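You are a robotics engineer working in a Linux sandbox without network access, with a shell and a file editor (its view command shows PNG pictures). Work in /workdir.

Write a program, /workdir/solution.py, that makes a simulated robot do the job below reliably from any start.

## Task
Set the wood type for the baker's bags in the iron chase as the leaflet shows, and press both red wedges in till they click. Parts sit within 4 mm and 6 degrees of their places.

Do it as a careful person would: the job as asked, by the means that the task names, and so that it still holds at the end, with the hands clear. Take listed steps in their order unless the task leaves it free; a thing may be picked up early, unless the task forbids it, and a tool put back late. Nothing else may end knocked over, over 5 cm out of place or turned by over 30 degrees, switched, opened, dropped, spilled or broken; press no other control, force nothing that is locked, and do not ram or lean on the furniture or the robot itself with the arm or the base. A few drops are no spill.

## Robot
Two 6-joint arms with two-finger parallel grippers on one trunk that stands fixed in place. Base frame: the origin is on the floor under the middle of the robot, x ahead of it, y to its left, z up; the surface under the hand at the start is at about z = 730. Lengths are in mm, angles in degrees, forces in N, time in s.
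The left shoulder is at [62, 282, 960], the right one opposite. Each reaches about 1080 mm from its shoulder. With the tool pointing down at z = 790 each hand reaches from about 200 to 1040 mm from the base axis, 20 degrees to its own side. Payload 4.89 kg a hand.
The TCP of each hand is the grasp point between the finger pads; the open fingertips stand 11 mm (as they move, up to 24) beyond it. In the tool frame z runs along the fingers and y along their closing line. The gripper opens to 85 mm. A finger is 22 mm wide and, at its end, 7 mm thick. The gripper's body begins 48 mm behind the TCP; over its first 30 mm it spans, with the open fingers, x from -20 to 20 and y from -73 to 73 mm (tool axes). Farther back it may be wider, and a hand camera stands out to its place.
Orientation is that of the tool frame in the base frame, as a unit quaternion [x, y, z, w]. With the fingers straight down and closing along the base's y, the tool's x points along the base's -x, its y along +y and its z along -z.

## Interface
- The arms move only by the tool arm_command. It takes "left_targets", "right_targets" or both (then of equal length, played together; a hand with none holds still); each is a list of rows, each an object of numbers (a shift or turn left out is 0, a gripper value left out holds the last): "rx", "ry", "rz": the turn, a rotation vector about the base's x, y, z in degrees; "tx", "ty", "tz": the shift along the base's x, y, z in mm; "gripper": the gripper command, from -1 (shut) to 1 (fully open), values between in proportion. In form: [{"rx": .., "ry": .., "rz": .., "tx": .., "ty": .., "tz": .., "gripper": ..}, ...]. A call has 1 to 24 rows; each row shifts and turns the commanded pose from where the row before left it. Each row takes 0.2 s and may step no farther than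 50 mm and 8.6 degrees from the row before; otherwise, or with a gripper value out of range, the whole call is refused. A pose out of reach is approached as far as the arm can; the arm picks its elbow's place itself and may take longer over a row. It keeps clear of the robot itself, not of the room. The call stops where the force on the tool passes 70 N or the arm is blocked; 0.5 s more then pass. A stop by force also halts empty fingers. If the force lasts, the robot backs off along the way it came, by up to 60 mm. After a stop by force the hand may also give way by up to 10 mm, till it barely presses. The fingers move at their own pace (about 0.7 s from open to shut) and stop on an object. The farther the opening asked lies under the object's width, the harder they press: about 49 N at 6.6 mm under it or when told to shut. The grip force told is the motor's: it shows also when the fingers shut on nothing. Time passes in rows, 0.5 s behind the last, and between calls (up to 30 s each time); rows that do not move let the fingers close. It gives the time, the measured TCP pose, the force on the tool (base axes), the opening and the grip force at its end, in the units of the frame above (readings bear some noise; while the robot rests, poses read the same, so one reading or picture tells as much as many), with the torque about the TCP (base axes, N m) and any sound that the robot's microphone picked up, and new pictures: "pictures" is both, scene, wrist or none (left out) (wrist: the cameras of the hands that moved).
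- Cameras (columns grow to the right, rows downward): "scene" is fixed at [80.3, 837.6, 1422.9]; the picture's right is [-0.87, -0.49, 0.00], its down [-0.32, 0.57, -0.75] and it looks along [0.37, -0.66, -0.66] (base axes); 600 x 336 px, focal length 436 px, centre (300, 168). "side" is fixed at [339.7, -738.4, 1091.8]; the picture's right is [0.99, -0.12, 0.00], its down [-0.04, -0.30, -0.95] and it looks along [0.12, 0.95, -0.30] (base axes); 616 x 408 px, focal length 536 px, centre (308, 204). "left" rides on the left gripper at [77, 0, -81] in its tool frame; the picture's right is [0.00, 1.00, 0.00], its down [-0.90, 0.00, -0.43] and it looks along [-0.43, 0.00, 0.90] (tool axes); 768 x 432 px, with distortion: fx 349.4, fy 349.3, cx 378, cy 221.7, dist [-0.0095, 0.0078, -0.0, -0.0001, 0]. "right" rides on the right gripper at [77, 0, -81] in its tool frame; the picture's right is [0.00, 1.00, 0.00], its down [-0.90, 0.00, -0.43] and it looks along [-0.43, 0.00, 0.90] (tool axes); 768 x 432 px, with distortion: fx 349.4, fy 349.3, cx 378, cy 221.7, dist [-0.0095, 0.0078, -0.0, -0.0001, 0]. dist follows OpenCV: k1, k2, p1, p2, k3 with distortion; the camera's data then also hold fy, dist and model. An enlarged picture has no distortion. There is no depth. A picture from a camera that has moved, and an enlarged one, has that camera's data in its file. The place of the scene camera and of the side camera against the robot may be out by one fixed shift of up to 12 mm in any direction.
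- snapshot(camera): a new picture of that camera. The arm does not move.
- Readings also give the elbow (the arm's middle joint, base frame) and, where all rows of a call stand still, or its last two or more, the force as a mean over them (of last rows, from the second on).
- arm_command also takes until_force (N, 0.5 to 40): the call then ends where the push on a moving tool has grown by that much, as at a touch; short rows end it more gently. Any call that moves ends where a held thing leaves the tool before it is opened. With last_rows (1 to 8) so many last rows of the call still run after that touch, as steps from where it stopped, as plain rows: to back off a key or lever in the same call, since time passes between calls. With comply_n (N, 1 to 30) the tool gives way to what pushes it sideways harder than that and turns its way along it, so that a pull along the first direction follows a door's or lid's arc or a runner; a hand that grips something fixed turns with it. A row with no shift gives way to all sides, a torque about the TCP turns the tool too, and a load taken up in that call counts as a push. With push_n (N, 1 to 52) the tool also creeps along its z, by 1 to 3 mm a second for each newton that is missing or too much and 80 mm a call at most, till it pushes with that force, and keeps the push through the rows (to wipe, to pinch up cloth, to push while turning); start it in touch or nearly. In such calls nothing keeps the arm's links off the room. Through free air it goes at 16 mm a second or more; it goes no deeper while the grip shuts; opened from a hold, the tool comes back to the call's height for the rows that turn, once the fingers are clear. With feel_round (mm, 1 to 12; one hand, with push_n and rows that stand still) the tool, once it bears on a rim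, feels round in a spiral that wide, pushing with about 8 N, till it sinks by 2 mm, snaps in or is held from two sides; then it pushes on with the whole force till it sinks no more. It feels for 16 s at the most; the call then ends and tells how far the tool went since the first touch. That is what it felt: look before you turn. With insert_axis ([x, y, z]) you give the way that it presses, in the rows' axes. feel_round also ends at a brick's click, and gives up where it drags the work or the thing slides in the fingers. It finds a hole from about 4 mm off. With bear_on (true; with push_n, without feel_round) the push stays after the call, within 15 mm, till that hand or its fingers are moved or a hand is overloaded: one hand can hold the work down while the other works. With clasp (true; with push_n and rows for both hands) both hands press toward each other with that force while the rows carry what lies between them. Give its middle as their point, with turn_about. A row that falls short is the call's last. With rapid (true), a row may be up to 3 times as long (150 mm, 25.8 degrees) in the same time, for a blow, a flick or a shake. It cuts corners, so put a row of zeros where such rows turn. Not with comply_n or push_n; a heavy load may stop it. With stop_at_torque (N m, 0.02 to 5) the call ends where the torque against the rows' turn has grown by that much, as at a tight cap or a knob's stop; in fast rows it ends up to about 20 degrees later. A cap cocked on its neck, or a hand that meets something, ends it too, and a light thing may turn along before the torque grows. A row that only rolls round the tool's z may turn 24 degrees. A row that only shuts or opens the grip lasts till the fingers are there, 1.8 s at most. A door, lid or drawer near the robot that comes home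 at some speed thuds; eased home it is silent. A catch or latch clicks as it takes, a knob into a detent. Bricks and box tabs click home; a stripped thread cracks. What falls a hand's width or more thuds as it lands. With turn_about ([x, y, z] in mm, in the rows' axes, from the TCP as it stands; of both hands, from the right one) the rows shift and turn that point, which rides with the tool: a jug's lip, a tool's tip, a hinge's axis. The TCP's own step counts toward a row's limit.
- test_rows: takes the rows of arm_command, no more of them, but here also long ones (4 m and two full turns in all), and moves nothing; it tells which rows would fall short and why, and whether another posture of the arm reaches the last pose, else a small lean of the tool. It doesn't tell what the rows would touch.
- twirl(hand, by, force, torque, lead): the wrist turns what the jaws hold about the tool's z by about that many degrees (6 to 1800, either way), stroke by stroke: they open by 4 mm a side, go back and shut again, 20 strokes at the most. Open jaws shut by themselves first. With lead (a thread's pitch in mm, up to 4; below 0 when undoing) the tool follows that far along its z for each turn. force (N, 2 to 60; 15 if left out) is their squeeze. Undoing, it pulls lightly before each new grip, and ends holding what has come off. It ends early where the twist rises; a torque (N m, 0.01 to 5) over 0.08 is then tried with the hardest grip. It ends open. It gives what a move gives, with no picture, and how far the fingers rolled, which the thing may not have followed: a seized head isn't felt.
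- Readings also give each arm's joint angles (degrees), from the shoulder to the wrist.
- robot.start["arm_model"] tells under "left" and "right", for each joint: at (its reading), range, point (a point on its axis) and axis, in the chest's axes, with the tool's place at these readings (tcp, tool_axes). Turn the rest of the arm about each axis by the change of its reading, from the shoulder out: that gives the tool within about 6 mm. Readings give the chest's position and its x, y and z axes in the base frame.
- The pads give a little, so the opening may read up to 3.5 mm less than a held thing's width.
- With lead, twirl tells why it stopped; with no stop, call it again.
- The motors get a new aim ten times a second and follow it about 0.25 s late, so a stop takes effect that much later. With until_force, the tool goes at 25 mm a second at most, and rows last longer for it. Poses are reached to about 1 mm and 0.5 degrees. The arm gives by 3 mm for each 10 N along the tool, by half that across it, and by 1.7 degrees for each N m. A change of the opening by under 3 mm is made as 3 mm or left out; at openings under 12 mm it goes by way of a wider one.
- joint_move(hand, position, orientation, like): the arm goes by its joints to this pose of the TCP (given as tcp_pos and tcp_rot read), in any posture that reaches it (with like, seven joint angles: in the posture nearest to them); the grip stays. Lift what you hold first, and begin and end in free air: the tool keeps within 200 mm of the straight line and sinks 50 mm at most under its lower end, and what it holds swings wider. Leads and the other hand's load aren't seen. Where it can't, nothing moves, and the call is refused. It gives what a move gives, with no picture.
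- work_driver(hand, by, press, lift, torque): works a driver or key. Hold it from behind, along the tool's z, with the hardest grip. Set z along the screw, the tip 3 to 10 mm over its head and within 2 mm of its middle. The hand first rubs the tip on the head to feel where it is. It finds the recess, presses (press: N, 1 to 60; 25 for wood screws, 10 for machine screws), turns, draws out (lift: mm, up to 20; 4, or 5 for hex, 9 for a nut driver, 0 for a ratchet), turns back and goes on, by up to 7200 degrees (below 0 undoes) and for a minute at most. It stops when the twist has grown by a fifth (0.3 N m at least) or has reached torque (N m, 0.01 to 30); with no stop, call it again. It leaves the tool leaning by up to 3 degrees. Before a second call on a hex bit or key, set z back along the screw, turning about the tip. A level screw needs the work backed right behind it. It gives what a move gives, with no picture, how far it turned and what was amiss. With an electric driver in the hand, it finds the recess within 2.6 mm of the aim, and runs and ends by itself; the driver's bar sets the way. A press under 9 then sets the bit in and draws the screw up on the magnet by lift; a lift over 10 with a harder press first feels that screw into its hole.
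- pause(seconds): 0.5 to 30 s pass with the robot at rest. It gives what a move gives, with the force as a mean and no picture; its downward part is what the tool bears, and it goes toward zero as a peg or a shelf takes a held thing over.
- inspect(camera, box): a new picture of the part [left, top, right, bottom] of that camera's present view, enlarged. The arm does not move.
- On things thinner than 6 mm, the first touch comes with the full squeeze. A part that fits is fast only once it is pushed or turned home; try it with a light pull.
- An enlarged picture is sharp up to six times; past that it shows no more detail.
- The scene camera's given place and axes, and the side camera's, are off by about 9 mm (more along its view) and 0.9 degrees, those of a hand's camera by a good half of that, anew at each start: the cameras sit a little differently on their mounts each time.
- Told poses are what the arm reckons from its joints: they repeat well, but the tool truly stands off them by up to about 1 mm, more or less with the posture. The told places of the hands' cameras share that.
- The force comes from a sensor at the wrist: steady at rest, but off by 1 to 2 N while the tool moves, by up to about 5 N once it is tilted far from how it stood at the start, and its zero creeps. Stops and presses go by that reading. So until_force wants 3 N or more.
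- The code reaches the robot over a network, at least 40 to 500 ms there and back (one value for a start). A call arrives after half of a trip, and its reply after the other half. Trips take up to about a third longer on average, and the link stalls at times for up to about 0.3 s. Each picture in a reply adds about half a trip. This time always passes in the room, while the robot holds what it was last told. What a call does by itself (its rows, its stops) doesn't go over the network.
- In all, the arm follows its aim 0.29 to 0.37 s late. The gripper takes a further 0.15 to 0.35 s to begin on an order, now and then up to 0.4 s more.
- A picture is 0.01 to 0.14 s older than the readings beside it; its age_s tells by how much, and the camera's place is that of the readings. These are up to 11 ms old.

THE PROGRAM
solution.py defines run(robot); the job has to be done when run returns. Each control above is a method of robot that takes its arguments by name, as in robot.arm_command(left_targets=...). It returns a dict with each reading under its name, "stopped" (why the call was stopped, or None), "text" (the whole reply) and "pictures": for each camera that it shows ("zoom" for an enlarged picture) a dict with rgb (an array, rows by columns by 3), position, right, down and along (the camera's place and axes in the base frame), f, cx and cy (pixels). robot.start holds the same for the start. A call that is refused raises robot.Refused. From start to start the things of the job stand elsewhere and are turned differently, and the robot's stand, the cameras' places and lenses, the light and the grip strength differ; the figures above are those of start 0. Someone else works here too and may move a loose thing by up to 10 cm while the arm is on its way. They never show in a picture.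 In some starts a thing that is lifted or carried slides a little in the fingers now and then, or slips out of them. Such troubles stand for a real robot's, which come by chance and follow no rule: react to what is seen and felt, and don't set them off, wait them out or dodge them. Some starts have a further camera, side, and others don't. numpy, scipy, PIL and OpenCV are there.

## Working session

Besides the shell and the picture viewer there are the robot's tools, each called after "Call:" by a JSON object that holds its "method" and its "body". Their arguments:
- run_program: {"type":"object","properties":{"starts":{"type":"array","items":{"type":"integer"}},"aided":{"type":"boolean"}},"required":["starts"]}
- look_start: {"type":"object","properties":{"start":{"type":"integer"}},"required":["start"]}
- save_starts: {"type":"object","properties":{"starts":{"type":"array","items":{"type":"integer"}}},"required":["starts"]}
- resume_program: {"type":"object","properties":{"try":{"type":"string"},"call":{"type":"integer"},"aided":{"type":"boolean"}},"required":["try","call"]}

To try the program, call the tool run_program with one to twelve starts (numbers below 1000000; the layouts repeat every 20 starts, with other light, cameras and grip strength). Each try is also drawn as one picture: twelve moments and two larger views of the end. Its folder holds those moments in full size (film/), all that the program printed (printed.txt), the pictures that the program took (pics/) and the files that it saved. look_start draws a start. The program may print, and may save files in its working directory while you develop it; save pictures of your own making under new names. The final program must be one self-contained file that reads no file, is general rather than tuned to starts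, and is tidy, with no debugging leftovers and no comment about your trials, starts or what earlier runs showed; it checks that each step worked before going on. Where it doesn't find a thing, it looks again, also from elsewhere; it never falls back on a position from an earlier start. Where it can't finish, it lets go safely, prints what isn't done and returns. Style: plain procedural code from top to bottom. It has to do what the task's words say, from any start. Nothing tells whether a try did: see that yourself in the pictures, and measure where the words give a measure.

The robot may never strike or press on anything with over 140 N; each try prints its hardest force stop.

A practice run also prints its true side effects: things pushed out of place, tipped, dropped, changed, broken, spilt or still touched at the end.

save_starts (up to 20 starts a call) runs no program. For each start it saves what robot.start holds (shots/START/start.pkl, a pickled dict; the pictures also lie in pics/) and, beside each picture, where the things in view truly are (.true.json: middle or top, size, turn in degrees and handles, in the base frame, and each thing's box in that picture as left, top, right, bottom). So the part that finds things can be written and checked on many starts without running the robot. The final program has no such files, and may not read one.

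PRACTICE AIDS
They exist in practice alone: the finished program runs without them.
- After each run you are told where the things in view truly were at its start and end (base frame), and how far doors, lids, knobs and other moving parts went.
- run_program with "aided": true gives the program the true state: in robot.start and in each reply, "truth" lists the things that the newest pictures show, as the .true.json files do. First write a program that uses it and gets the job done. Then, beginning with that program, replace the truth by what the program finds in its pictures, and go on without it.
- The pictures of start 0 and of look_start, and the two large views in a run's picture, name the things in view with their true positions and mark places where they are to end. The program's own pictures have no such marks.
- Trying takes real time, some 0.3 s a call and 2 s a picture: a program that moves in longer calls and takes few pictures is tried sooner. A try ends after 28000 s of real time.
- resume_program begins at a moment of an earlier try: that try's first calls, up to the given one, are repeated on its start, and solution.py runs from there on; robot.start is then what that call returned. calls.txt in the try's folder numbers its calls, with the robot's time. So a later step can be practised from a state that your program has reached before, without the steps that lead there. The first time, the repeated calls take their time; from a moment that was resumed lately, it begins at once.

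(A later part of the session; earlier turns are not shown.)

```bash
cd /workdir; ls -R runs/002_start0; cat runs/002_start0/calls.txt; cat runs/002_start0/pics/*zoom*.json
```

```text
runs/002_start0:
calls.txt
film
film.png
pics
printed.txt
solution.py

runs/002_start0/film:
00_0s.png
01_0s.png
02_0s.png
03_3s.png
04_3s.png
05_3s.png
06_3s.png
07_3s.png
08_3s.png
09_4s.png
10_4s.png
11_4s.png

runs/002_start0/pics:
000_left.json
000_left.png
000_right.json
000_right.png
000_scene.json
000_scene.png
000_side.json
000_side.png
002_left.json
002_left.png
002_scene.json
002_scene.png
003_zoom.json
003_zoom.png
004_zoom.json
004_zoom.png
005_zoom.json
005_zoom.png
1 1.5 s arm_command
2 3.3 s arm_command
3 3.5 s inspect
4 3.6 s inspect
5 3.8 s inspect
{"position": [489.9, 130.8, 952.0], "right": [-0.0013, 1.0, -0.0012], "down": [0.4912, 0.0017, 0.8711], "along": [0.8711, 0.0006, -0.4912], "f": 743.2, "cx": 379.6, "cy": 370.5, "age_s": 0.119}{"position": [80.3, 837.6, 1422.9], "right": [-0.8695, -0.4939, 0.0], "down": [-0.3242, 0.5708, -0.7544], "along": [0.3726, -0.6559, -0.6564], "f": 770.4, "cx": 530.5, "cy": 297.1, "age_s": 0.134}{"position": [339.7, -738.4, 1091.8], "right": [0.9924, -0.1233, 0.0], "down": [-0.037, -0.2976, -0.954], "along": [0.1177, 0.9467, -0.2999], "f": 1215.6, "cx": -82.1, "cy": 281.1, "age_s": 0.109}
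```

View /workdir/runs/002_start0/pics/002_left.png

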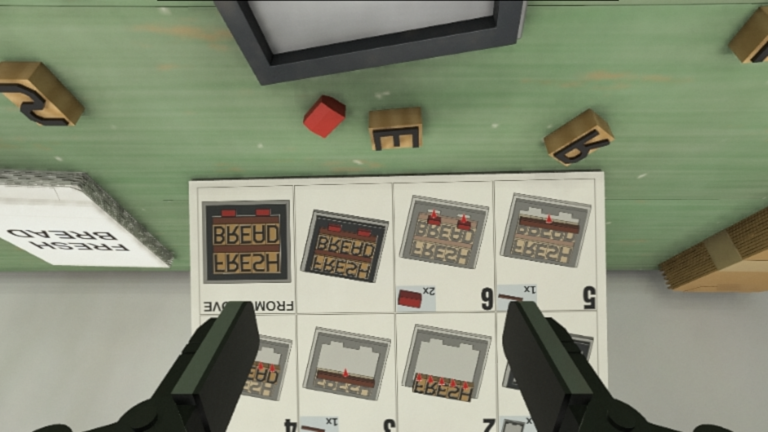

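View /workdir/runs/002_start0/pics/003_zoom.png

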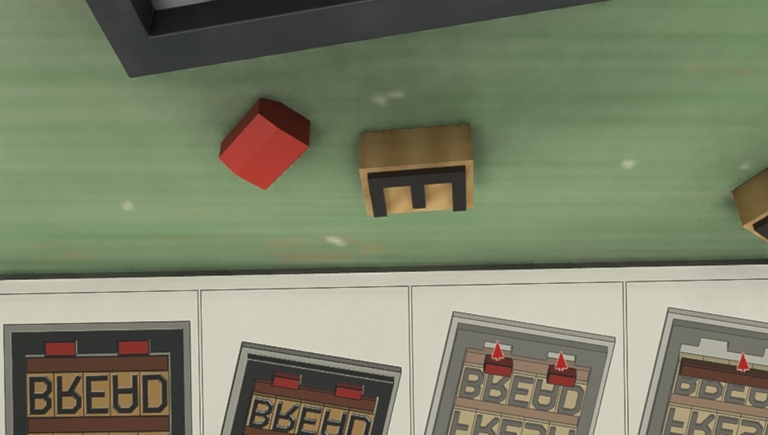

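View /workdir/runs/002_start0/film.png

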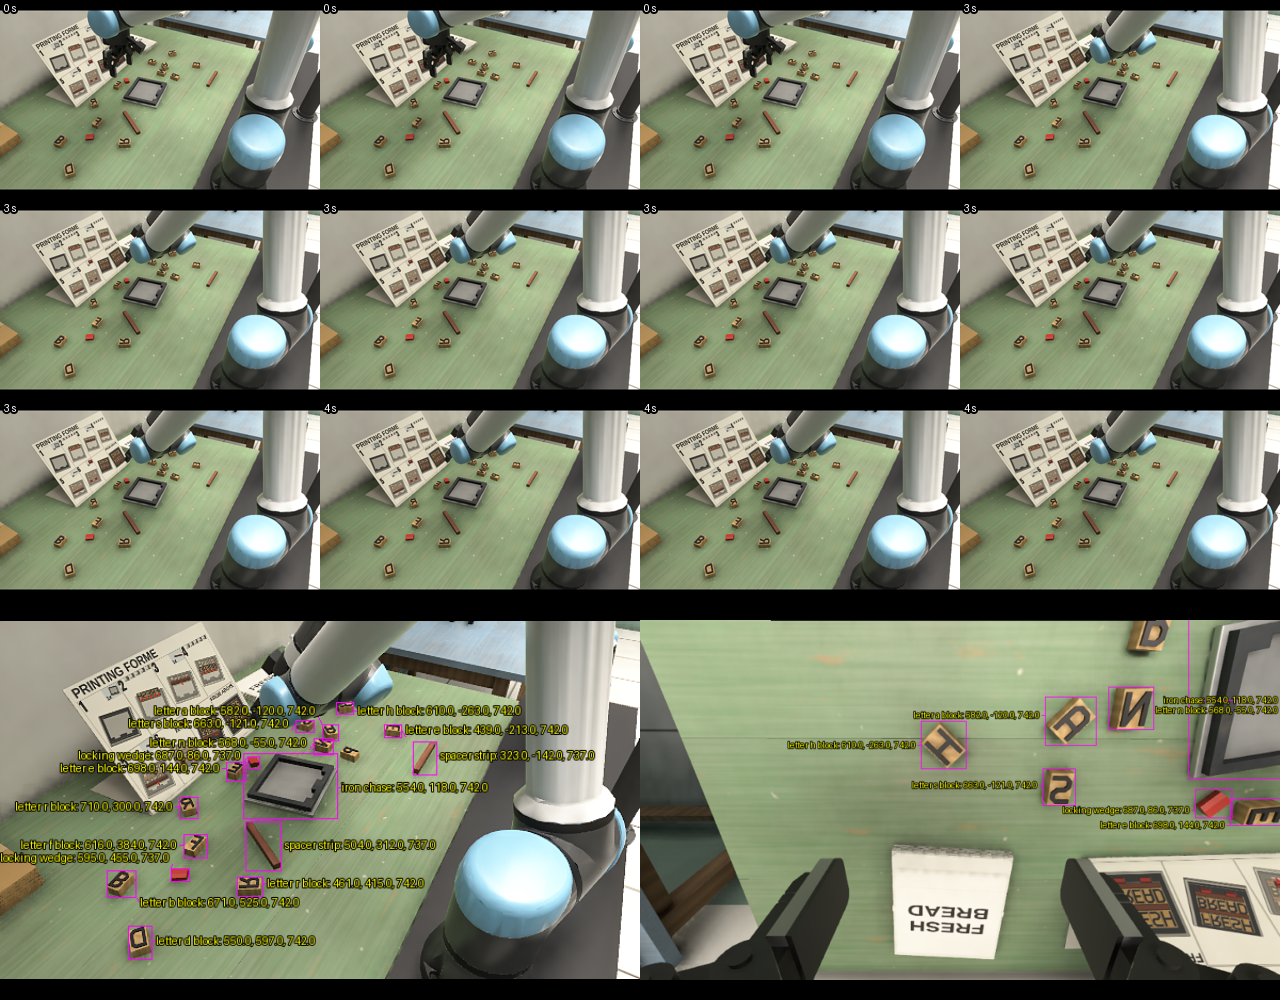

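```bash
cd /workdir; cat > solution.py <<'E'
import numpy as np
from scipy.spatial.transform import Rotation as R
def rows(cur_p,cur_q,p,Rm,g=None):
    d=np.array(p,float)-cur_p
    rv=(R.from_matrix(Rm)*R.from_quat(cur_q).inv()).as_rotvec(degrees=True)
    n=int(max(1,np.ceil(np.linalg.norm(d)/45),np.ceil(np.linalg.norm(rv)/8)))
    out=[]
    for i in range(n):
        r=dict(tx=d[0]/n,ty=d[1]/n,tz=d[2]/n,rx=rv[0]/n,ry=rv[1]/n,rz=rv[2]/n)
        if g is not None:r['gripper']=g
        out.append({k:float(v) for k,v in r.items()})
    return out
D=np.diag([-1.,1,-1])
def run(robot):
    s=robot.start
    Rm=R.from_euler('y',-55,degrees=True).as_matrix()@D
    r=robot.arm_command(right_targets=rows(np.array(s['right_tcp_pos']),s['right_tcp_rot'],[600,-300,1000],D),pictures='none')
    s=r
    r=robot.arm_command(left_targets=rows(np.array(s['left_tcp_pos']),s['left_tcp_rot'],[620,130,1040],Rm),pictures='both')
    print(r['text'])
    robot.inspect(camera='left',box=[180,0,600,300])
    for bx in [[190,20,390,150],[380,20,600,150],[190,130,390,260],[380,130,600,260]]:
        robot.inspect(camera='left',box=bx)
E
```

```text
(no output)
```

Call:
{"method": "run_program", "body": {"starts": [0]}}

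```text
start 0: the program ran to its end; ended at 5 s after 7 calls; force stops 0; side effects: none; picture: runs/003_start0/film.png
truly, at the start (base frame, mm): iron chase middle [554.0, 118.0, 742.0], turned -80.0 degrees; letter f block middle [616.0, 384.0, 742.0], turned -174.0 degrees; letter r block middle [710.0, 300.0, 742.0], turned -124.0 degrees; letter e block middle [439.0, -213.0, 742.0], turned -74.0 degrees; letter s block middle [663.0, -121.0, 742.0], turned -90.0 degrees; letter h block middle [610.0, -263.0, 742.0], turned 135.0 degrees; spacer strip middle [504.0, 312.0, 737.0], turned 150.0 degrees; letter b block middle [671.0, 525.0, 742.0], turned 8.0 degrees; letter r block middle [461.0, 415.0, 742.0], turned 122.0 degrees; letter e block middle [698.0, 144.0, 742.0], turned -174.0 degrees; letter a block middle [582.0, -120.0, 742.0], turned 48.0 degrees; letter d block middle [550.0, 597.0, 742.0], turned -127.0 degrees; spacer strip middle [323.0, -142.0, 737.0], turned 91.0 degrees; locking wedge middle [595.0, 455.0, 737.0], turned 33.0 degrees; locking wedge middle [687.0, 86.0, 737.0], turned 140.0 degrees; letter n block middle [568.0, -55.0, 742.0], turned -88.0 degrees
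truly, at the end (base frame, mm): iron chase middle [554.0, 118.0, 742.0], turned -80.0 degrees; letter f block middle [616.0, 384.0, 742.0], turned -174.0 degrees; letter r block middle [710.0, 300.0, 742.0], turned -124.0 degrees; letter e block middle [439.0, -213.0, 742.0], turned -74.0 degrees; letter s block middle [663.0, -121.0, 742.0], turned -90.0 degrees; letter h block middle [610.0, -263.0, 742.0], turned 135.0 degrees; spacer strip middle [504.0, 312.0, 737.0], turned 150.0 degrees; letter b block middle [671.0, 525.0, 742.0], turned 8.0 degrees; letter r block middle [461.0, 415.0, 742.0], turned 122.0 degrees; letter e block middle [698.0, 144.0, 742.0], turned -174.0 degrees; letter a block middle [582.0, -120.0, 742.0], turned 48.0 degrees; letter d block middle [550.0, 597.0, 742.0], turned -127.0 degrees; spacer strip middle [323.0, -142.0, 737.0], turned 91.0 degrees; locking wedge middle [595.0, 455.0, 737.0], turned 33.0 degrees; locking wedge middle [687.0, 86.0, 737.0], turned 140.0 degrees; leaflet middle [865.0, 147.0, 863.0], turned -88.0 degrees
t: 3.8
left_tcp_pos: [619.3, 129.8, 1040.1]
left_tcp_rot: [0.0, 0.888, 0.002, 0.459]
left_ft_force: [-1.8, 0.8, -0.7]
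left_ft_torque: [-0.11, -0.29, -0.1]
left_opening: 85.1
left_grip_force: 0.0
left_joint angles: [22.0, 13.8, 0.0, 120.1, 186.6, 107.9, 13.0]
left_elbow: [152.0, 374.8, 1373.2]
right_tcp_pos: [600.3, -299.8, 1000.3]
right_tcp_rot: [-0.001, 1.0, 0.001, -0.001]
right_ft_force: [-0.3, -0.1, 0.0]
right_ft_torque: [0.0, -0.04, 0.0]
right_opening: 85.1
right_grip_force: 0.0
right_joint angles: [-1.5, 9.4, 0.0, 101.0, 110.4, 89.9, -1.6]
right_elbow: [130.1, -415.0, 1378.9]
left joints allow a turn about the tool's z of: [180.0, -160.0]
chest position: [-0.1, 0.1, 960.0]
chest axes: [[1.0, 0.0, 0.0], [0.0, 1.0, 0.0], [0.0, 0.0, 1.0]]
```

```bash
cd /workdir; python3 -c "
import cv2,numpy as np
ims=[cv2.imread(f'runs/003_start0/pics/00{i}_zoom.png')[::-1,::-1] for i in range(3,8)]
print([i.shape for i in ims])
cv2.imwrite('out/a.png',ims[0])
def pad(i): 
    o=np.zeros((500,770,3),np.uint8);o[:i.shape[0],:i.shape[1]]=i;return o
cv2.imwrite('out/b.png',np.vstack([np.hstack([pad(ims[4]),pad(ims[3])]),np.hstack([pad(ims[2]),pad(ims[1])])]))
"
```

```text
[(435, 768, 3), (435, 768, 3), (435, 768, 3), (435, 768, 3), (435, 768, 3)]
```

View /workdir/out/b.png

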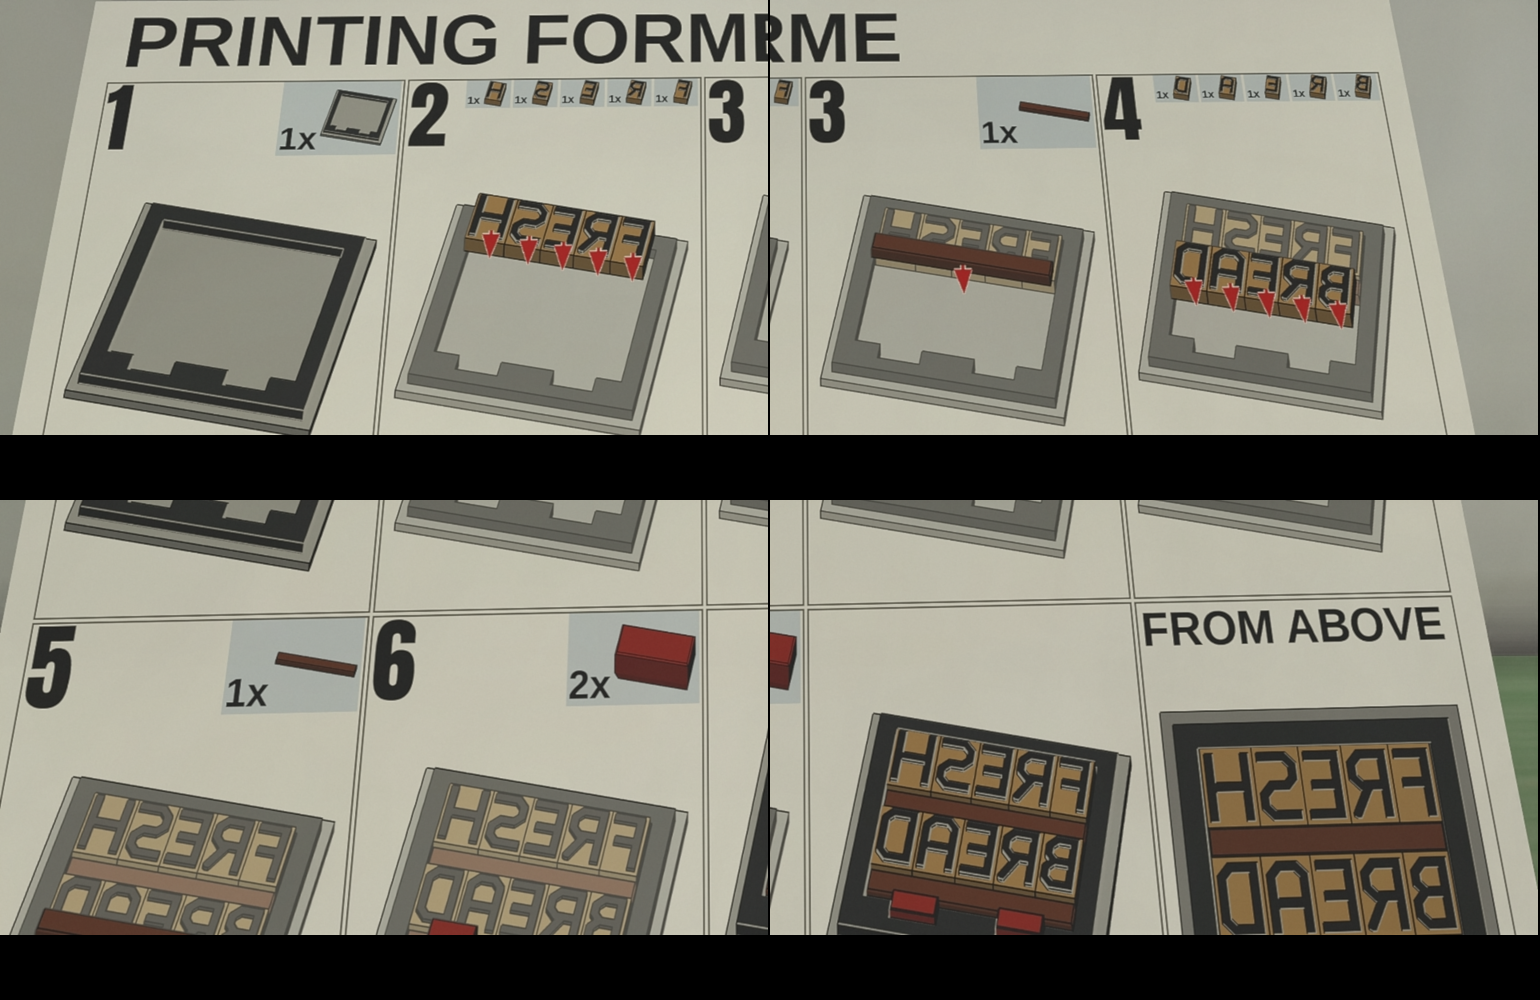

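```bash
cd /workdir; cat > solution.py <<'E'
import numpy as np, json
from scipy.spatial.transform import Rotation as R
def rows(cur_p,cur_q,p,Rm,g=None):
    d=np.array(p,float)-cur_p
    rv=(R.from_matrix(Rm)*R.from_quat(cur_q).inv()).as_rotvec(degrees=True)
    n=int(max(1,np.ceil(np.linalg.norm(d)/45),np.ceil(np.linalg.norm(rv)/8)))
    out=[]
    for i in range(n):
        r=dict(tx=d[0]/n,ty=d[1]/n,tz=d[2]/n,rx=rv[0]/n,ry=rv[1]/n,rz=rv[2]/n)
        if g is not None:r['gripper']=g
        out.append({k:float(v) for k,v in r.items()})
    return out
D=np.diag([-1.,1,-1])
def proj(c,P):
    d=np.array(P,float)-c['position']; z=d@c['along']
    return c['cx']+c['f']*(d@c['right'])/z, c['cy']+c['f']*(d@c['down'])/z
def run(robot):
    s=robot.start
    print(json.dumps(s.get('truth'))[:1500])
    def go(p,Rm):
        nonlocal s
        s=robot.arm_command(left_targets=rows(np.array(s['left_tcp_pos']),s['left_tcp_rot'],p,Rm),pictures='wrist')
        print(s['left_tcp_pos'],s['stopped'])
    def zoom(P,w):
        u,v=proj(s['pictures']['left'],P)
        robot.inspect(camera='left',box=[int(max(0,u-w)),int(max(0,v-w*.5625)),int(min(768,u+w)),int(min(432,v+w*.5625))])
    s=robot.arm_command(right_targets=rows(np.array(s['right_tcp_pos']),s['right_tcp_rot'],[600,-300,1000],D),pictures='none')
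    Rm=R.from_euler('y',-35,degrees=True).as_matrix()@D
    go([620,60,950],Rm)
    zoom([800,-10,790],100)
    zoom([800,90,790],100)
    zoom([800,190,790],100)
    zoom([687,86,737],64)
    Rm=R.from_euler('y',25,degrees=True).as_matrix()@D
    go([580,118,900],Rm)
    zoom([554,118,750],300)
    zoom([490,118,750],150)
    zoom([620,118,750],150)
    go([520,118,850],D)
    go([560,455,800],D)
    zoom([595,455,737],70)
    zoom([616,384,747],90)
    Rm=R.from_euler('z',123,degrees=True).as_matrix()@D
    go([595,455,810],Rm)
    zoom([595,455,737],70)
    Rm=R.from_euler('z',33,degrees=True).as_matrix()@R.from_euler('y',-35,degrees=True).as_matrix()@D
    go([595-60*.84,455-60*.54,780],Rm)
    zoom([595,455,737],70)
E
```

```text
(no output)
```

Call:
{"method": "run_program", "body": {"starts": [0], "aided": true}}

```text
start 0: the program ran to its end; ended at 18 s after 18 calls; force stops 0; side effects: none; picture: runs/004_start0/film.png
truly, at the start (base frame, mm): iron chase middle [554.0, 118.0, 742.0], turned -80.0 degrees; letter f block middle [616.0, 384.0, 742.0], turned -174.0 degrees; letter r block middle [710.0, 300.0, 742.0], turned -124.0 degrees; letter e block middle [439.0, -213.0, 742.0], turned -74.0 degrees; letter s block middle [663.0, -121.0, 742.0], turned -90.0 degrees; letter h block middle [610.0, -263.0, 742.0], turned 135.0 degrees; spacer strip middle [504.0, 312.0, 737.0], turned 150.0 degrees; letter b block middle [671.0, 525.0, 742.0], turned 8.0 degrees; letter r block middle [461.0, 415.0, 742.0], turned 122.0 degrees; letter e block middle [698.0, 144.0, 742.0], turned -174.0 degrees; letter a block middle [582.0, -120.0, 742.0], turned 48.0 degrees; letter d block middle [550.0, 597.0, 742.0], turned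 -127.0 degrees; spacer strip middle [323.0, -142.0, 737.0], turned 91.0 degrees; locking wedge middle [595.0, 455.0, 737.0], turned 33.0 degrees; locking wedge middle [687.0, 86.0, 737.0], turned 140.0 degrees; letter n block middle [568.0, -55.0, 742.0], turned -88.0 degrees
truly, at the end (base frame, mm): iron chase middle [554.0, 118.0, 742.0], turned -80.0 degrees; letter f block middle [616.0, 384.0, 742.0], turned -174.0 degrees; letter r block middle [710.0, 300.0, 742.0], turned -124.0 degrees; letter e block middle [439.0, -213.0, 742.0], turned -74.0 degrees; letter s block middle [663.0, -121.0, 742.0], turned -90.0 degrees; letter h block middle [610.0, -263.0, 742.0], turned 135.0 degrees; spacer strip middle [504.0, 312.0, 737.0], turned 150.0 degrees; letter b block middle [671.0, 525.0, 742.0], turned 8.0 degrees; letter r block middle [461.0, 415.0, 742.0], turned 122.0 degrees; letter e block middle [698.0, 144.0, 742.0], turned -174.0 degrees; letter a block middle [582.0, -120.0, 742.0], turned 48.0 degrees; letter d block middle [550.0, 597.0, 742.0], turned -127.0 degrees; spacer strip middle [323.0, -142.0, 737.0], turned 91.0 degrees; locking wedge middle [595.0, 455.0, 737.0], turned 33.0 degrees; locking wedge middle [687.0, 86.0, 737.0], turned 140.0 degrees; letter n block middle [568.0, -55.0, 742.0], turned -88.0 degrees
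[{"name": "iron chase", "centre": [554.0, 118.0, 742.0], "size": [179.0, 166.0, 25.0], "yaw": -80.0, "tilt": 0, "foot_top_z": [730.0, 755.0]}, {"name": "letter f block", "centre": [616.0, 384.0, 742.0], "size": [25.0, 42.0, 23.0], "yaw": -174.0, "tilt": 0, "foot_top_z": [730.0, 753.0]}, {"name": "letter r block", "centre": [710.0, 300.0, 742.0], "size": [28.0, 42.0, 23.0], "yaw": -124.0, "tilt": 0, "foot_top_z": [730.0, 753.0]}, {"name": "letter e block", "centre": [439.0, -213.0, 742.0], "size": [25.0, 42.0, 23.0], "yaw": -74.0, "tilt": 0, "foot_top_z": [730.0, 753.0]}, {"name": "letter s block", "centre": [663.0, -121.0, 742.0], "size": [27.0, 42.0, 23.0], "yaw": -90.0, "tilt": 0, "foot_top_z": [730.0, 753.0]}, {"name": "letter h block", "centre": [610.0, -263.0, 742.0], "size": [30.0, 42.0, 23.0], "yaw": 135.0, "tilt": 0, "foot_top_z": [730.0, 753.0]}, {"name": "spacer strip", "centre": [504.0, 312.0, 737.0], "size": [136.0, 15.0, 15.0], "yaw": 150.0, "tilt": 0, "foot_top_z": [730.0, 745.0]}, {"name": "letter b block", "centre": [671.0, 525.0, 742.0], "size": [26.0, 42.0, 23.0], "yaw": 8.0, "tilt": 0, "foot_top_z": [730.0, 753.0]}, {"name": "letter r block", "centre": [461.0, 415.0, 742.0], "size": [28.0, 42.0, 23.0], "yaw": 122.0, "tilt": 0, "foot_top_z": [730.0, 753.0]}, {"name": "letter e block", "centre": [698.0, 144.0, 742.0], "size": [25.0, 42.0, 23.0], "yaw": -174.0, "tilt": 0, "foot_top_z": [730.0, 753.0]}, {"name": "letter a block", "centre": [582.0, -120.0, 742.0
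[619.6, 59.8, 950.1] None
[579.6, 117.9, 900.9] None
[520.1, 118.3, 848.5] None
[559.9, 455.2, 799.9] None
[595.5, 455.2, 809.3] None
[544.3, 422.6, 781.2] None
```

```bash
cd /workdir; ls runs/004_start0/pics/*.png; cat > dev/grid.py <<'E'
import cv2,numpy as np,sys
# usage: grid.py out cols scale files...
out=sys.argv[1];cols=int(sys.argv[2]);sc=float(sys.argv[3]);fs=sys.argv[4:]
ims=[]
for f in fs:
    flip=f.endswith('!');f=f.rstrip('!')
    i=cv2.imread(f)
    if flip:i=i[::-1,::-1].copy()
    i=cv2.resize(i,None,fx=sc,fy=sc,interpolation=cv2.INTER_AREA if sc<1 else cv2.INTER_CUBIC)
    cv2.putText(i,f.split('/')[-1][:-4],(4,16),0,0.5,(0,255,255),1)
    ims.append(i)
H=max(i.shape[0] for i in ims);W=max(i.shape[1] for i in ims)
rows=(len(ims)+cols-1)//cols
M=np.zeros((rows*H,cols*W,3),np.uint8)
for k,i in enumerate(ims):
    r,c=divmod(k,cols);M[r*H:r*H+i.shape[0],c*W:c*W+i.shape[1]]=i
cv2.imwrite(out,M)
E
p=runs/004_start0/pics; python3 dev/grid.py out/a.png 2 1 $p/003_zoom.png! $p/004_zoom.png! $p/005_zoom.png! $p/006_zoom.png;  python3 dev/grid.py out/b.png 2 1 $p/008_zoom.png $p/009_zoom.png $p/010_zoom.png $p/011_left.png; python3 dev/grid.py out/c.png 2 1 $p/013_zoom.png $p/014_zoom.png $p/016_zoom.png $p/018_zoom.png
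```

```text
runs/004_start0/pics/000_left.png
runs/004_start0/pics/000_right.png
runs/004_start0/pics/000_scene.png
runs/004_start0/pics/000_side.png
runs/004_start0/pics/002_left.png
runs/004_start0/pics/003_zoom.png
runs/004_start0/pics/004_zoom.png
runs/004_start0/pics/005_zoom.png
runs/004_start0/pics/006_zoom.png
runs/004_start0/pics/007_left.png
runs/004_start0/pics/009_zoom.png
runs/004_start0/pics/010_zoom.png
runs/004_start0/pics/011_zoom.png
runs/004_start0/pics/012_left.png
runs/004_start0/pics/013_left.png
runs/004_start0/pics/014_zoom.png
runs/004_start0/pics/015_zoom.png
runs/004_start0/pics/016_left.png
runs/004_start0/pics/018_zoom.png
runs/004_start0/pics/019_left.png
runs/004_start0/pics/020_zoom.png[ WARN:0@0.011] global loadsave.cpp:275 findDecoder imread_('runs/004_start0/pics/008_zoom.png'): can't open/read file: check file path/integrity
Traceback (most recent call last):
  File "/workdir/dev/grid.py", line 9, in <module>
    i=cv2.resize(i,None,fx=sc,fy=sc,interpolation=cv2.INTER_AREA if sc<1 else cv2.INTER_CUBIC)
cv2.error: OpenCV(4.12.0) /io/opencv/modules/imgproc/src/resize.cpp:4208: error: (-215:Assertion failed) !ssize.empty() in function 'resize'

[ WARN:0@0.010] global loadsave.cpp:275 findDecoder imread_('runs/004_start0/pics/013_zoom.png'): can't open/read file: check file path/integrity
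Traceback (most recent call last):
  File "/workdir/dev/grid.py", line 9, in <module>
    i=cv2.resize(i,None,fx=sc,fy=sc,interpolation=cv2.INTER_AREA if sc<1 else cv2.INTER_CUBIC)
cv2.error: OpenCV(4.12.0) /io/opencv/modules/imgproc/src/resize.cpp:4208: error: (-215:Assertion failed) !ssize.empty() in function 'resize'
```

View /workdir/out/a.png

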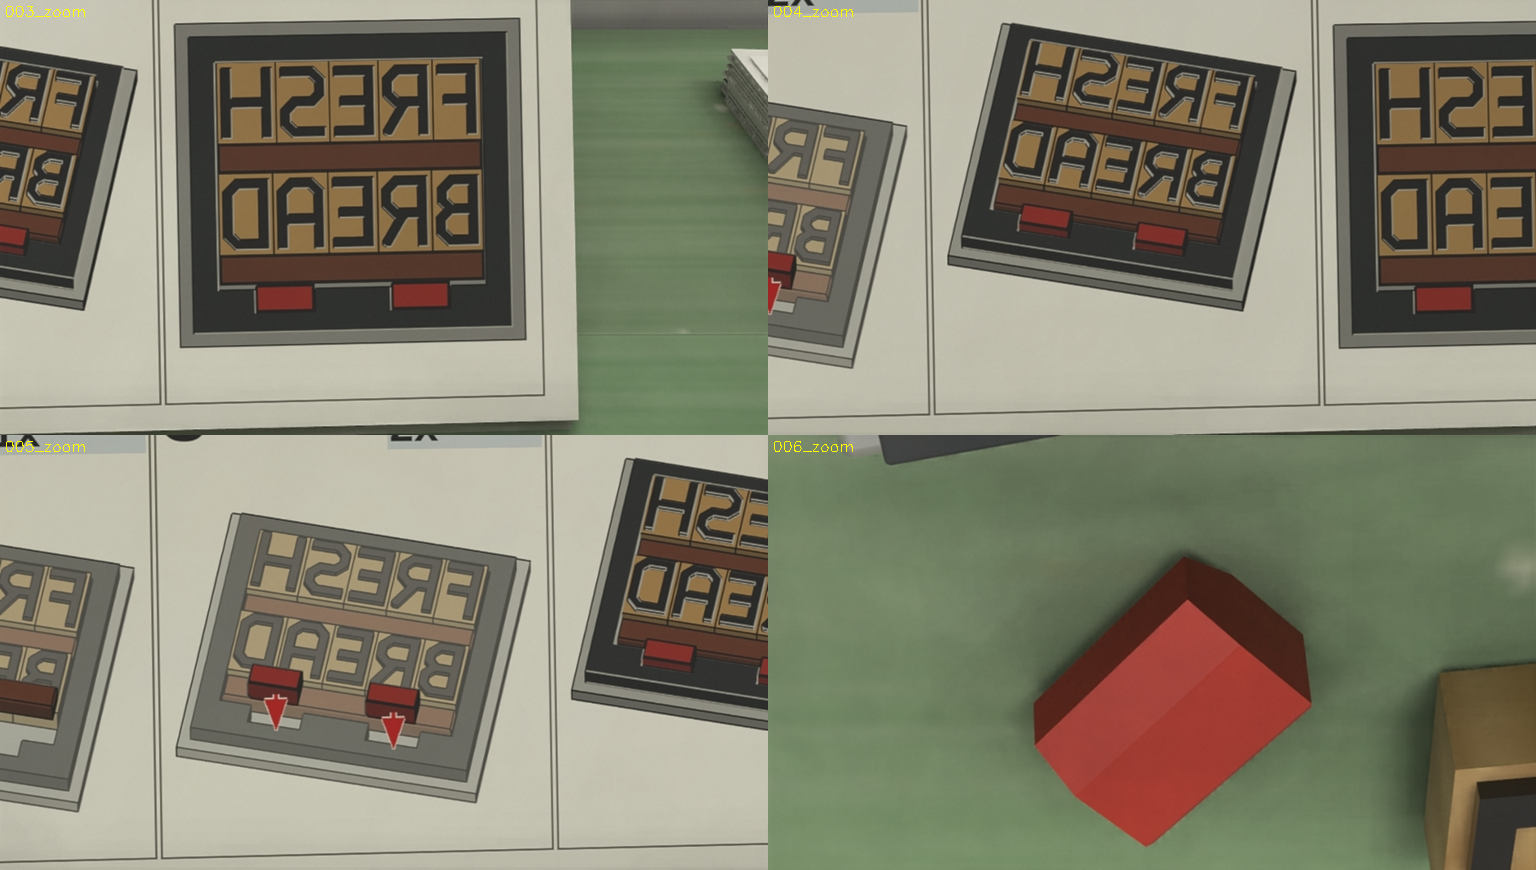

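View /workdir/out/b.png

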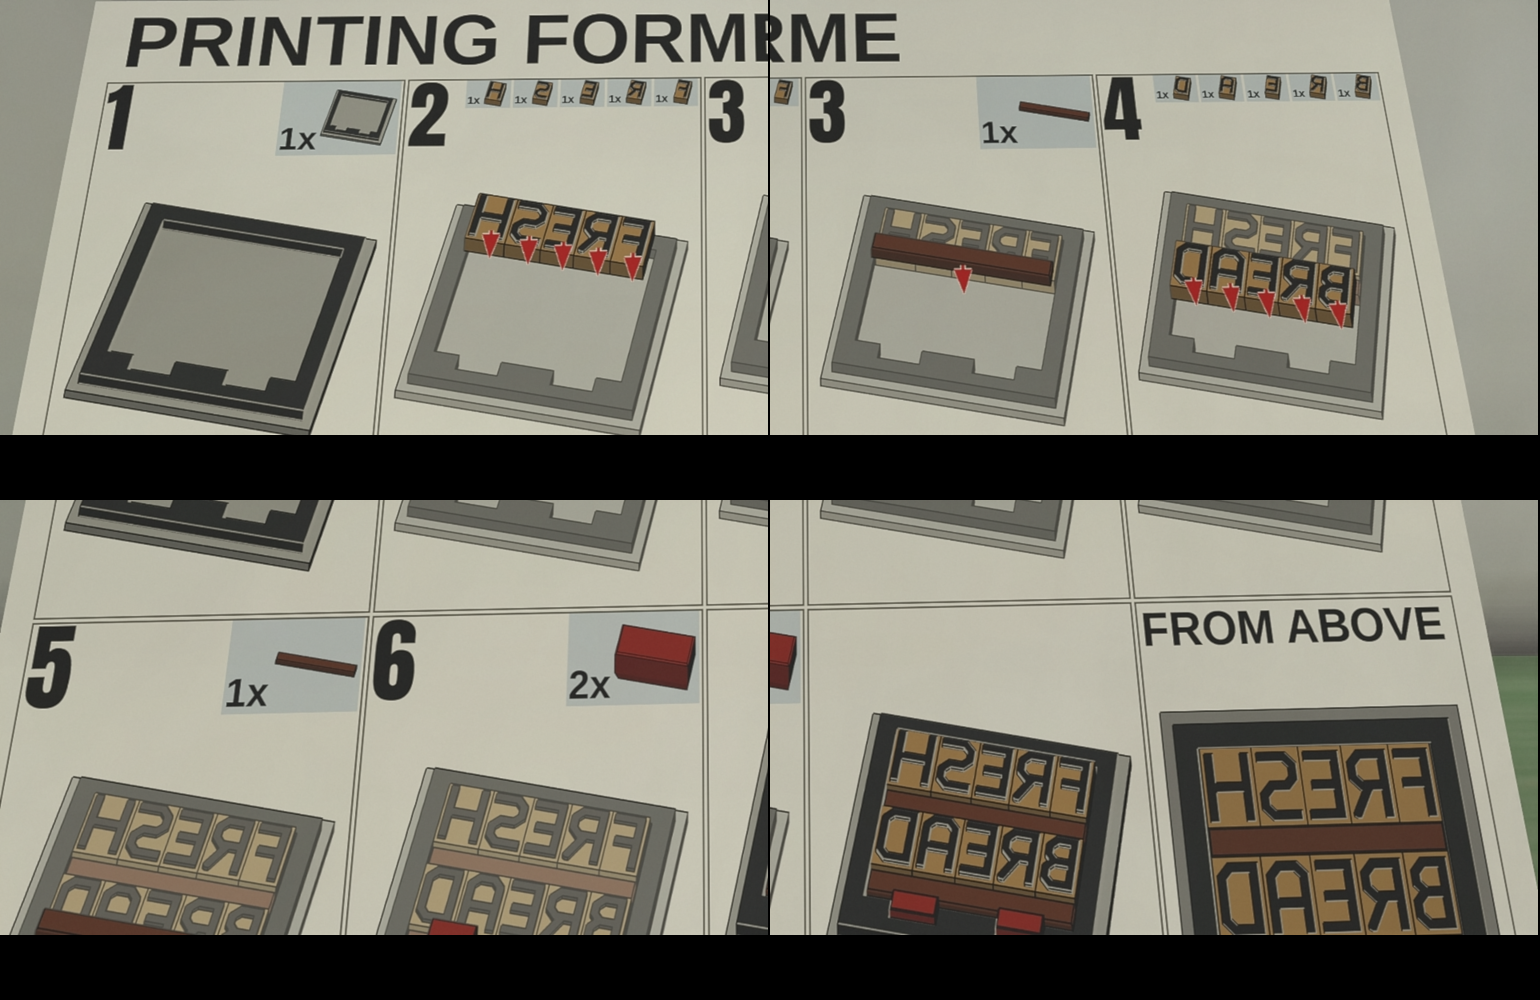

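View /workdir/out/c.png

```text
The path /workdir/out/c.png does not exist. Please provide a valid path.
```

```bash
cd /workdir; p=runs/004_start0/pics; python3 dev/grid.py out/b.png 2 1 $p/009_zoom.png $p/010_zoom.png $p/011_zoom.png $p/012_left.png; python3 dev/grid.py out/c.png 2 1 $p/014_zoom.png $p/015_zoom.png $p/018_zoom.png $p/020_zoom.png $p/013_left.png $p/016_left.png
```

```text
(no output)
```

View /workdir/out/b.png

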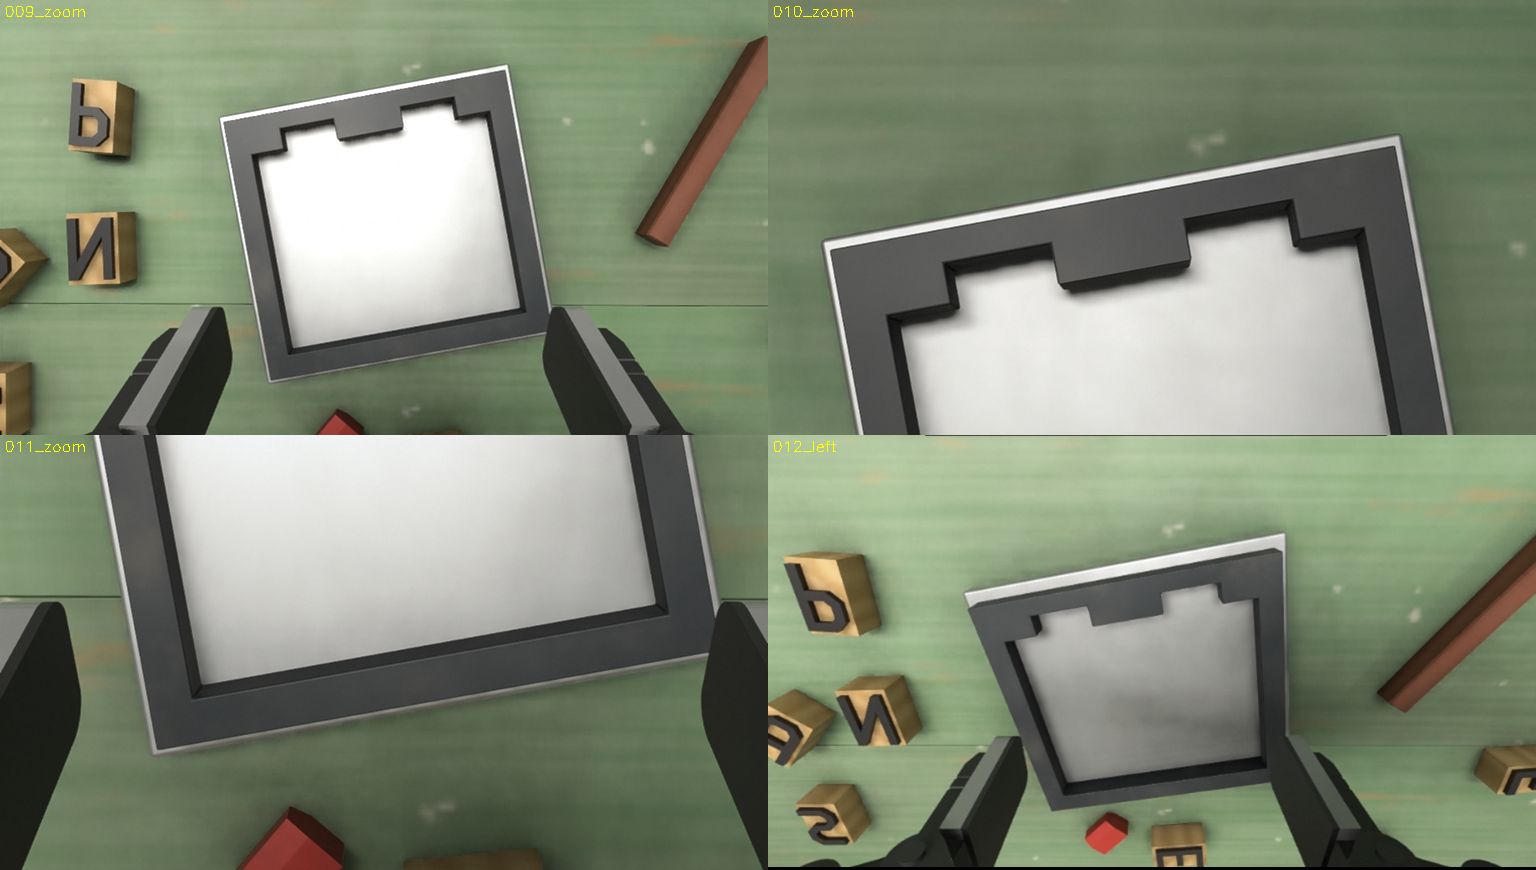

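View /workdir/out/c.png

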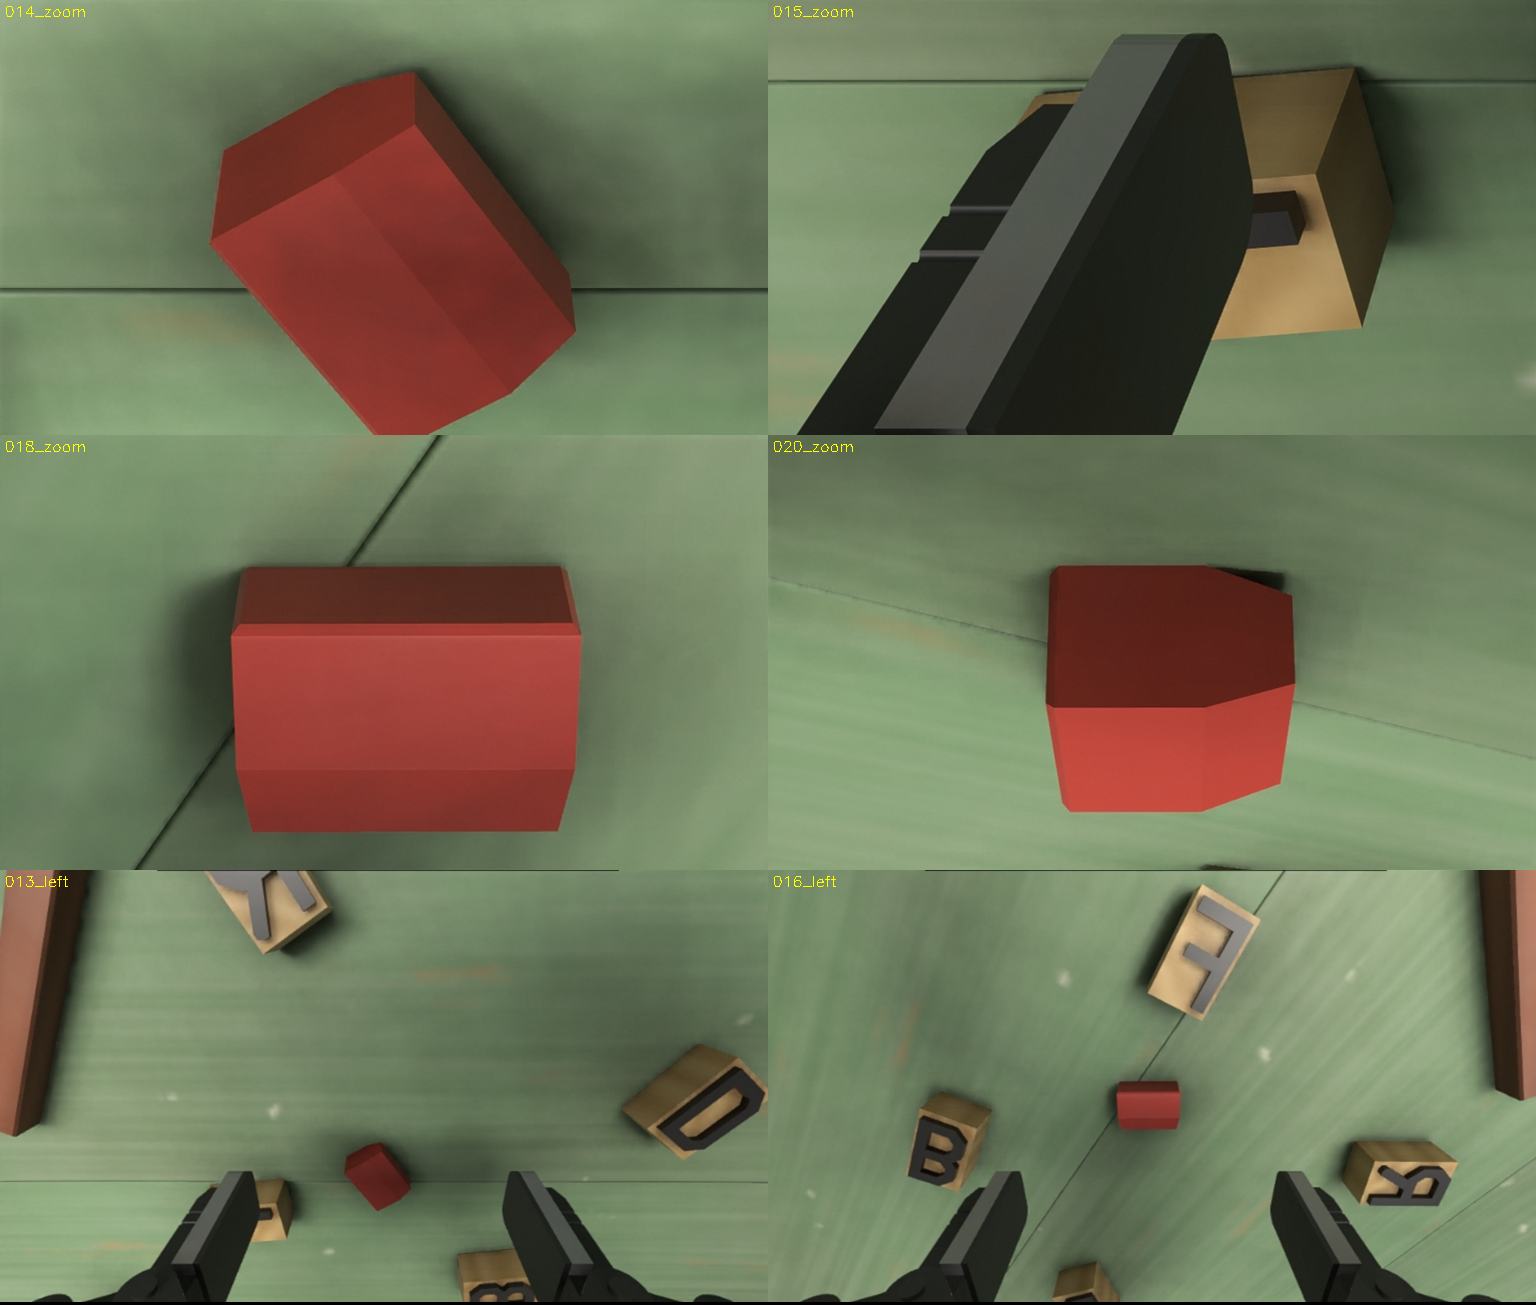

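```bash
cd /workdir; cat > dev/mot.py <<'E'
import numpy as np, pickle
from scipy.spatial.transform import Rotation as R
D=np.diag([-1.,1,-1])
def Rz(a): return R.from_euler('z',a,degrees=True).as_matrix()
def Ry(a): return R.from_euler('y',a,degrees=True).as_matrix()
def Rx(a): return R.from_euler('x',a,degrees=True).as_matrix()
def ori(yaw,pitch=0): return Rz(yaw)@Ry(pitch)@D
class M:
    def __init__(s,robot):
        s.r=robot; s.s=robot.start; s.log=[]
    def pose(s,h): return np.array(s.s[h+'_tcp_pos'],float),R.from_quat(s.s[h+'_tcp_rot']).as_matrix()
    def rec(s,tag):
        if s.s.get('pictures'):
            s.log.append((tag,{k:v for k,v in s.s.items() if k!='text'}))
    def cmd(s,h,rows,tag='',**kw):
        s.s=s.r.arm_command(**{h+'_targets':[{k:float(v) for k,v in r.items()} for r in rows]},**kw)
        s.rec(tag); return s.s
    def go(s,h,p,Rm=None,g=None,step=45,still=0,tag='',**kw):
        cp,cR=s.pose(h)
        if Rm is None: Rm=cR
        d=np.array(p,float)-cp
        rv=R.from_matrix(Rm@cR.T).as_rotvec(degrees=True)
        n=int(max(1,np.ceil(np.linalg.norm(d)/step),np.ceil(np.linalg.norm(rv)/8.3)))
        rows=[dict(tx=d[0]/n,ty=d[1]/n,tz=d[2]/n,rx=rv[0]/n,ry=rv[1]/n,rz=rv[2]/n) for i in range(n)]
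        if g is not None:
            for r in rows:r['gripper']=g
        rows+=[dict(tx=0)]*still
        while len(rows)>24:
            s.cmd(h,rows[:24]); rows=rows[24:]
        return s.cmd(h,rows,tag,**kw)
    def zoom(s,h,P,w,tag=''):
        p,Rm=s.pose(h)
        d=Rm.T@(np.array(P,float)-p)-[77,0,-81]
        z=d@[-.431,0,.9024];u=378+349.4*d[1]/z;v=221.7+349.4*(d@[-.9024,0,-.431])/z
        u=np.clip(u,w,768-w);hh=w*.5625;v=np.clip(v,hh,432-hh)
        r=s.r.inspect(camera=h,box=[int(u-w),int(v-hh),int(u+w),int(v+hh)])
        s.log.append((tag,{**{k:v for k,v in s.s.items() if k!='text'},'pictures':r['pictures'],'hand':h}))
        return r
    def look(s,h,P,dist,yaw,pitch,**kw):
        Rm=ori(yaw,pitch)
        along=Rm@[-.431,0,.9024]
        return s.go(h,np.array(P)-along*dist-Rm@[77,0,-81],Rm,**kw)
    def save(s,name='log.pkl'): pickle.dump(s.log,open(name,'wb'))
E
cat > solution.py <<'E'
import sys; sys.path.insert(0,'/workdir/dev')
from mot import *
def run(robot):
    m=M(robot)
    def pr(t,h='left'): print(t,m.s['t'],m.s[h+'_tcp_pos'],m.s[h+'_tcp_rot'],m.s[h+'_ft_force'],m.s[h+'_opening'],m.s['stopped'])
    m.go('right',[550,-350,1000],D)
    m.go('left',[400,200,850],D); pr('go')
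    m.s=robot.pause(seconds=1); pr('pause')
    for i in range(2):
        m.cmd('left',[dict(tx=0)]); pr('zero')
    for i in range(3):
        m.cmd('left',[dict(tx=0.3)]); pr('.3')
    m.cmd('left',[dict(ty=40)]); pr('y40')
    m.s=robot.pause(seconds=1); pr('pause')
    m.cmd('left',[dict(ty=-40)]); pr('y-40')
    m.s=robot.pause(seconds=1); pr('pause')
    for w in [85,60,50,42,30,22,15,0]:
        m.go('left',[380,200,765],D,g=w/42.5-1,still=4)
        m.go('left',[380,200,725],D,step=1.7,until_force=4); pr('touch %d'%w)
        m.s=robot.pause(seconds=.5); pr('   pause')
        m.go('left',[380,200,800],D,still=1)
        m.zoom('left',[380,200,790],220,tag='fing%d'%w)
    print(m.s['text'])
    for P in [[554,118],[554+66*.985,118+66*.174]]:
        m.go('left',[*P,800],ori(10))
        m.go('left',[*P,785],ori(10),still=2)
        m.go('left',[*P,750],ori(10),step=1.5,until_force=4); pr('touch chase')
        m.s=robot.pause(seconds=.5); pr('   pause')
        m.go('left',[*P,800],ori(10))
    m.go('left',[554,118,900],ori(0),g=1)
    C=[554,118,750]
    for h in ['left','right']:
        for yaw,pitch,dist in [(0,25,200),(0,0,200),(80,10,220),(160,10,200),(80,-15,260),(-20,10,300),(-100,10,200),(-100,35,230),(0,-10,220)]:
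            if h=='right': yaw=-yaw
            m.look(h,C,dist,yaw,pitch,still=2,pictures='wrist',tag='chase'); pr('view',h)
        m.go(h,[450,450 if h=='left' else -350,1000],D)
    m.save()
E
```

```text
(no output)
```

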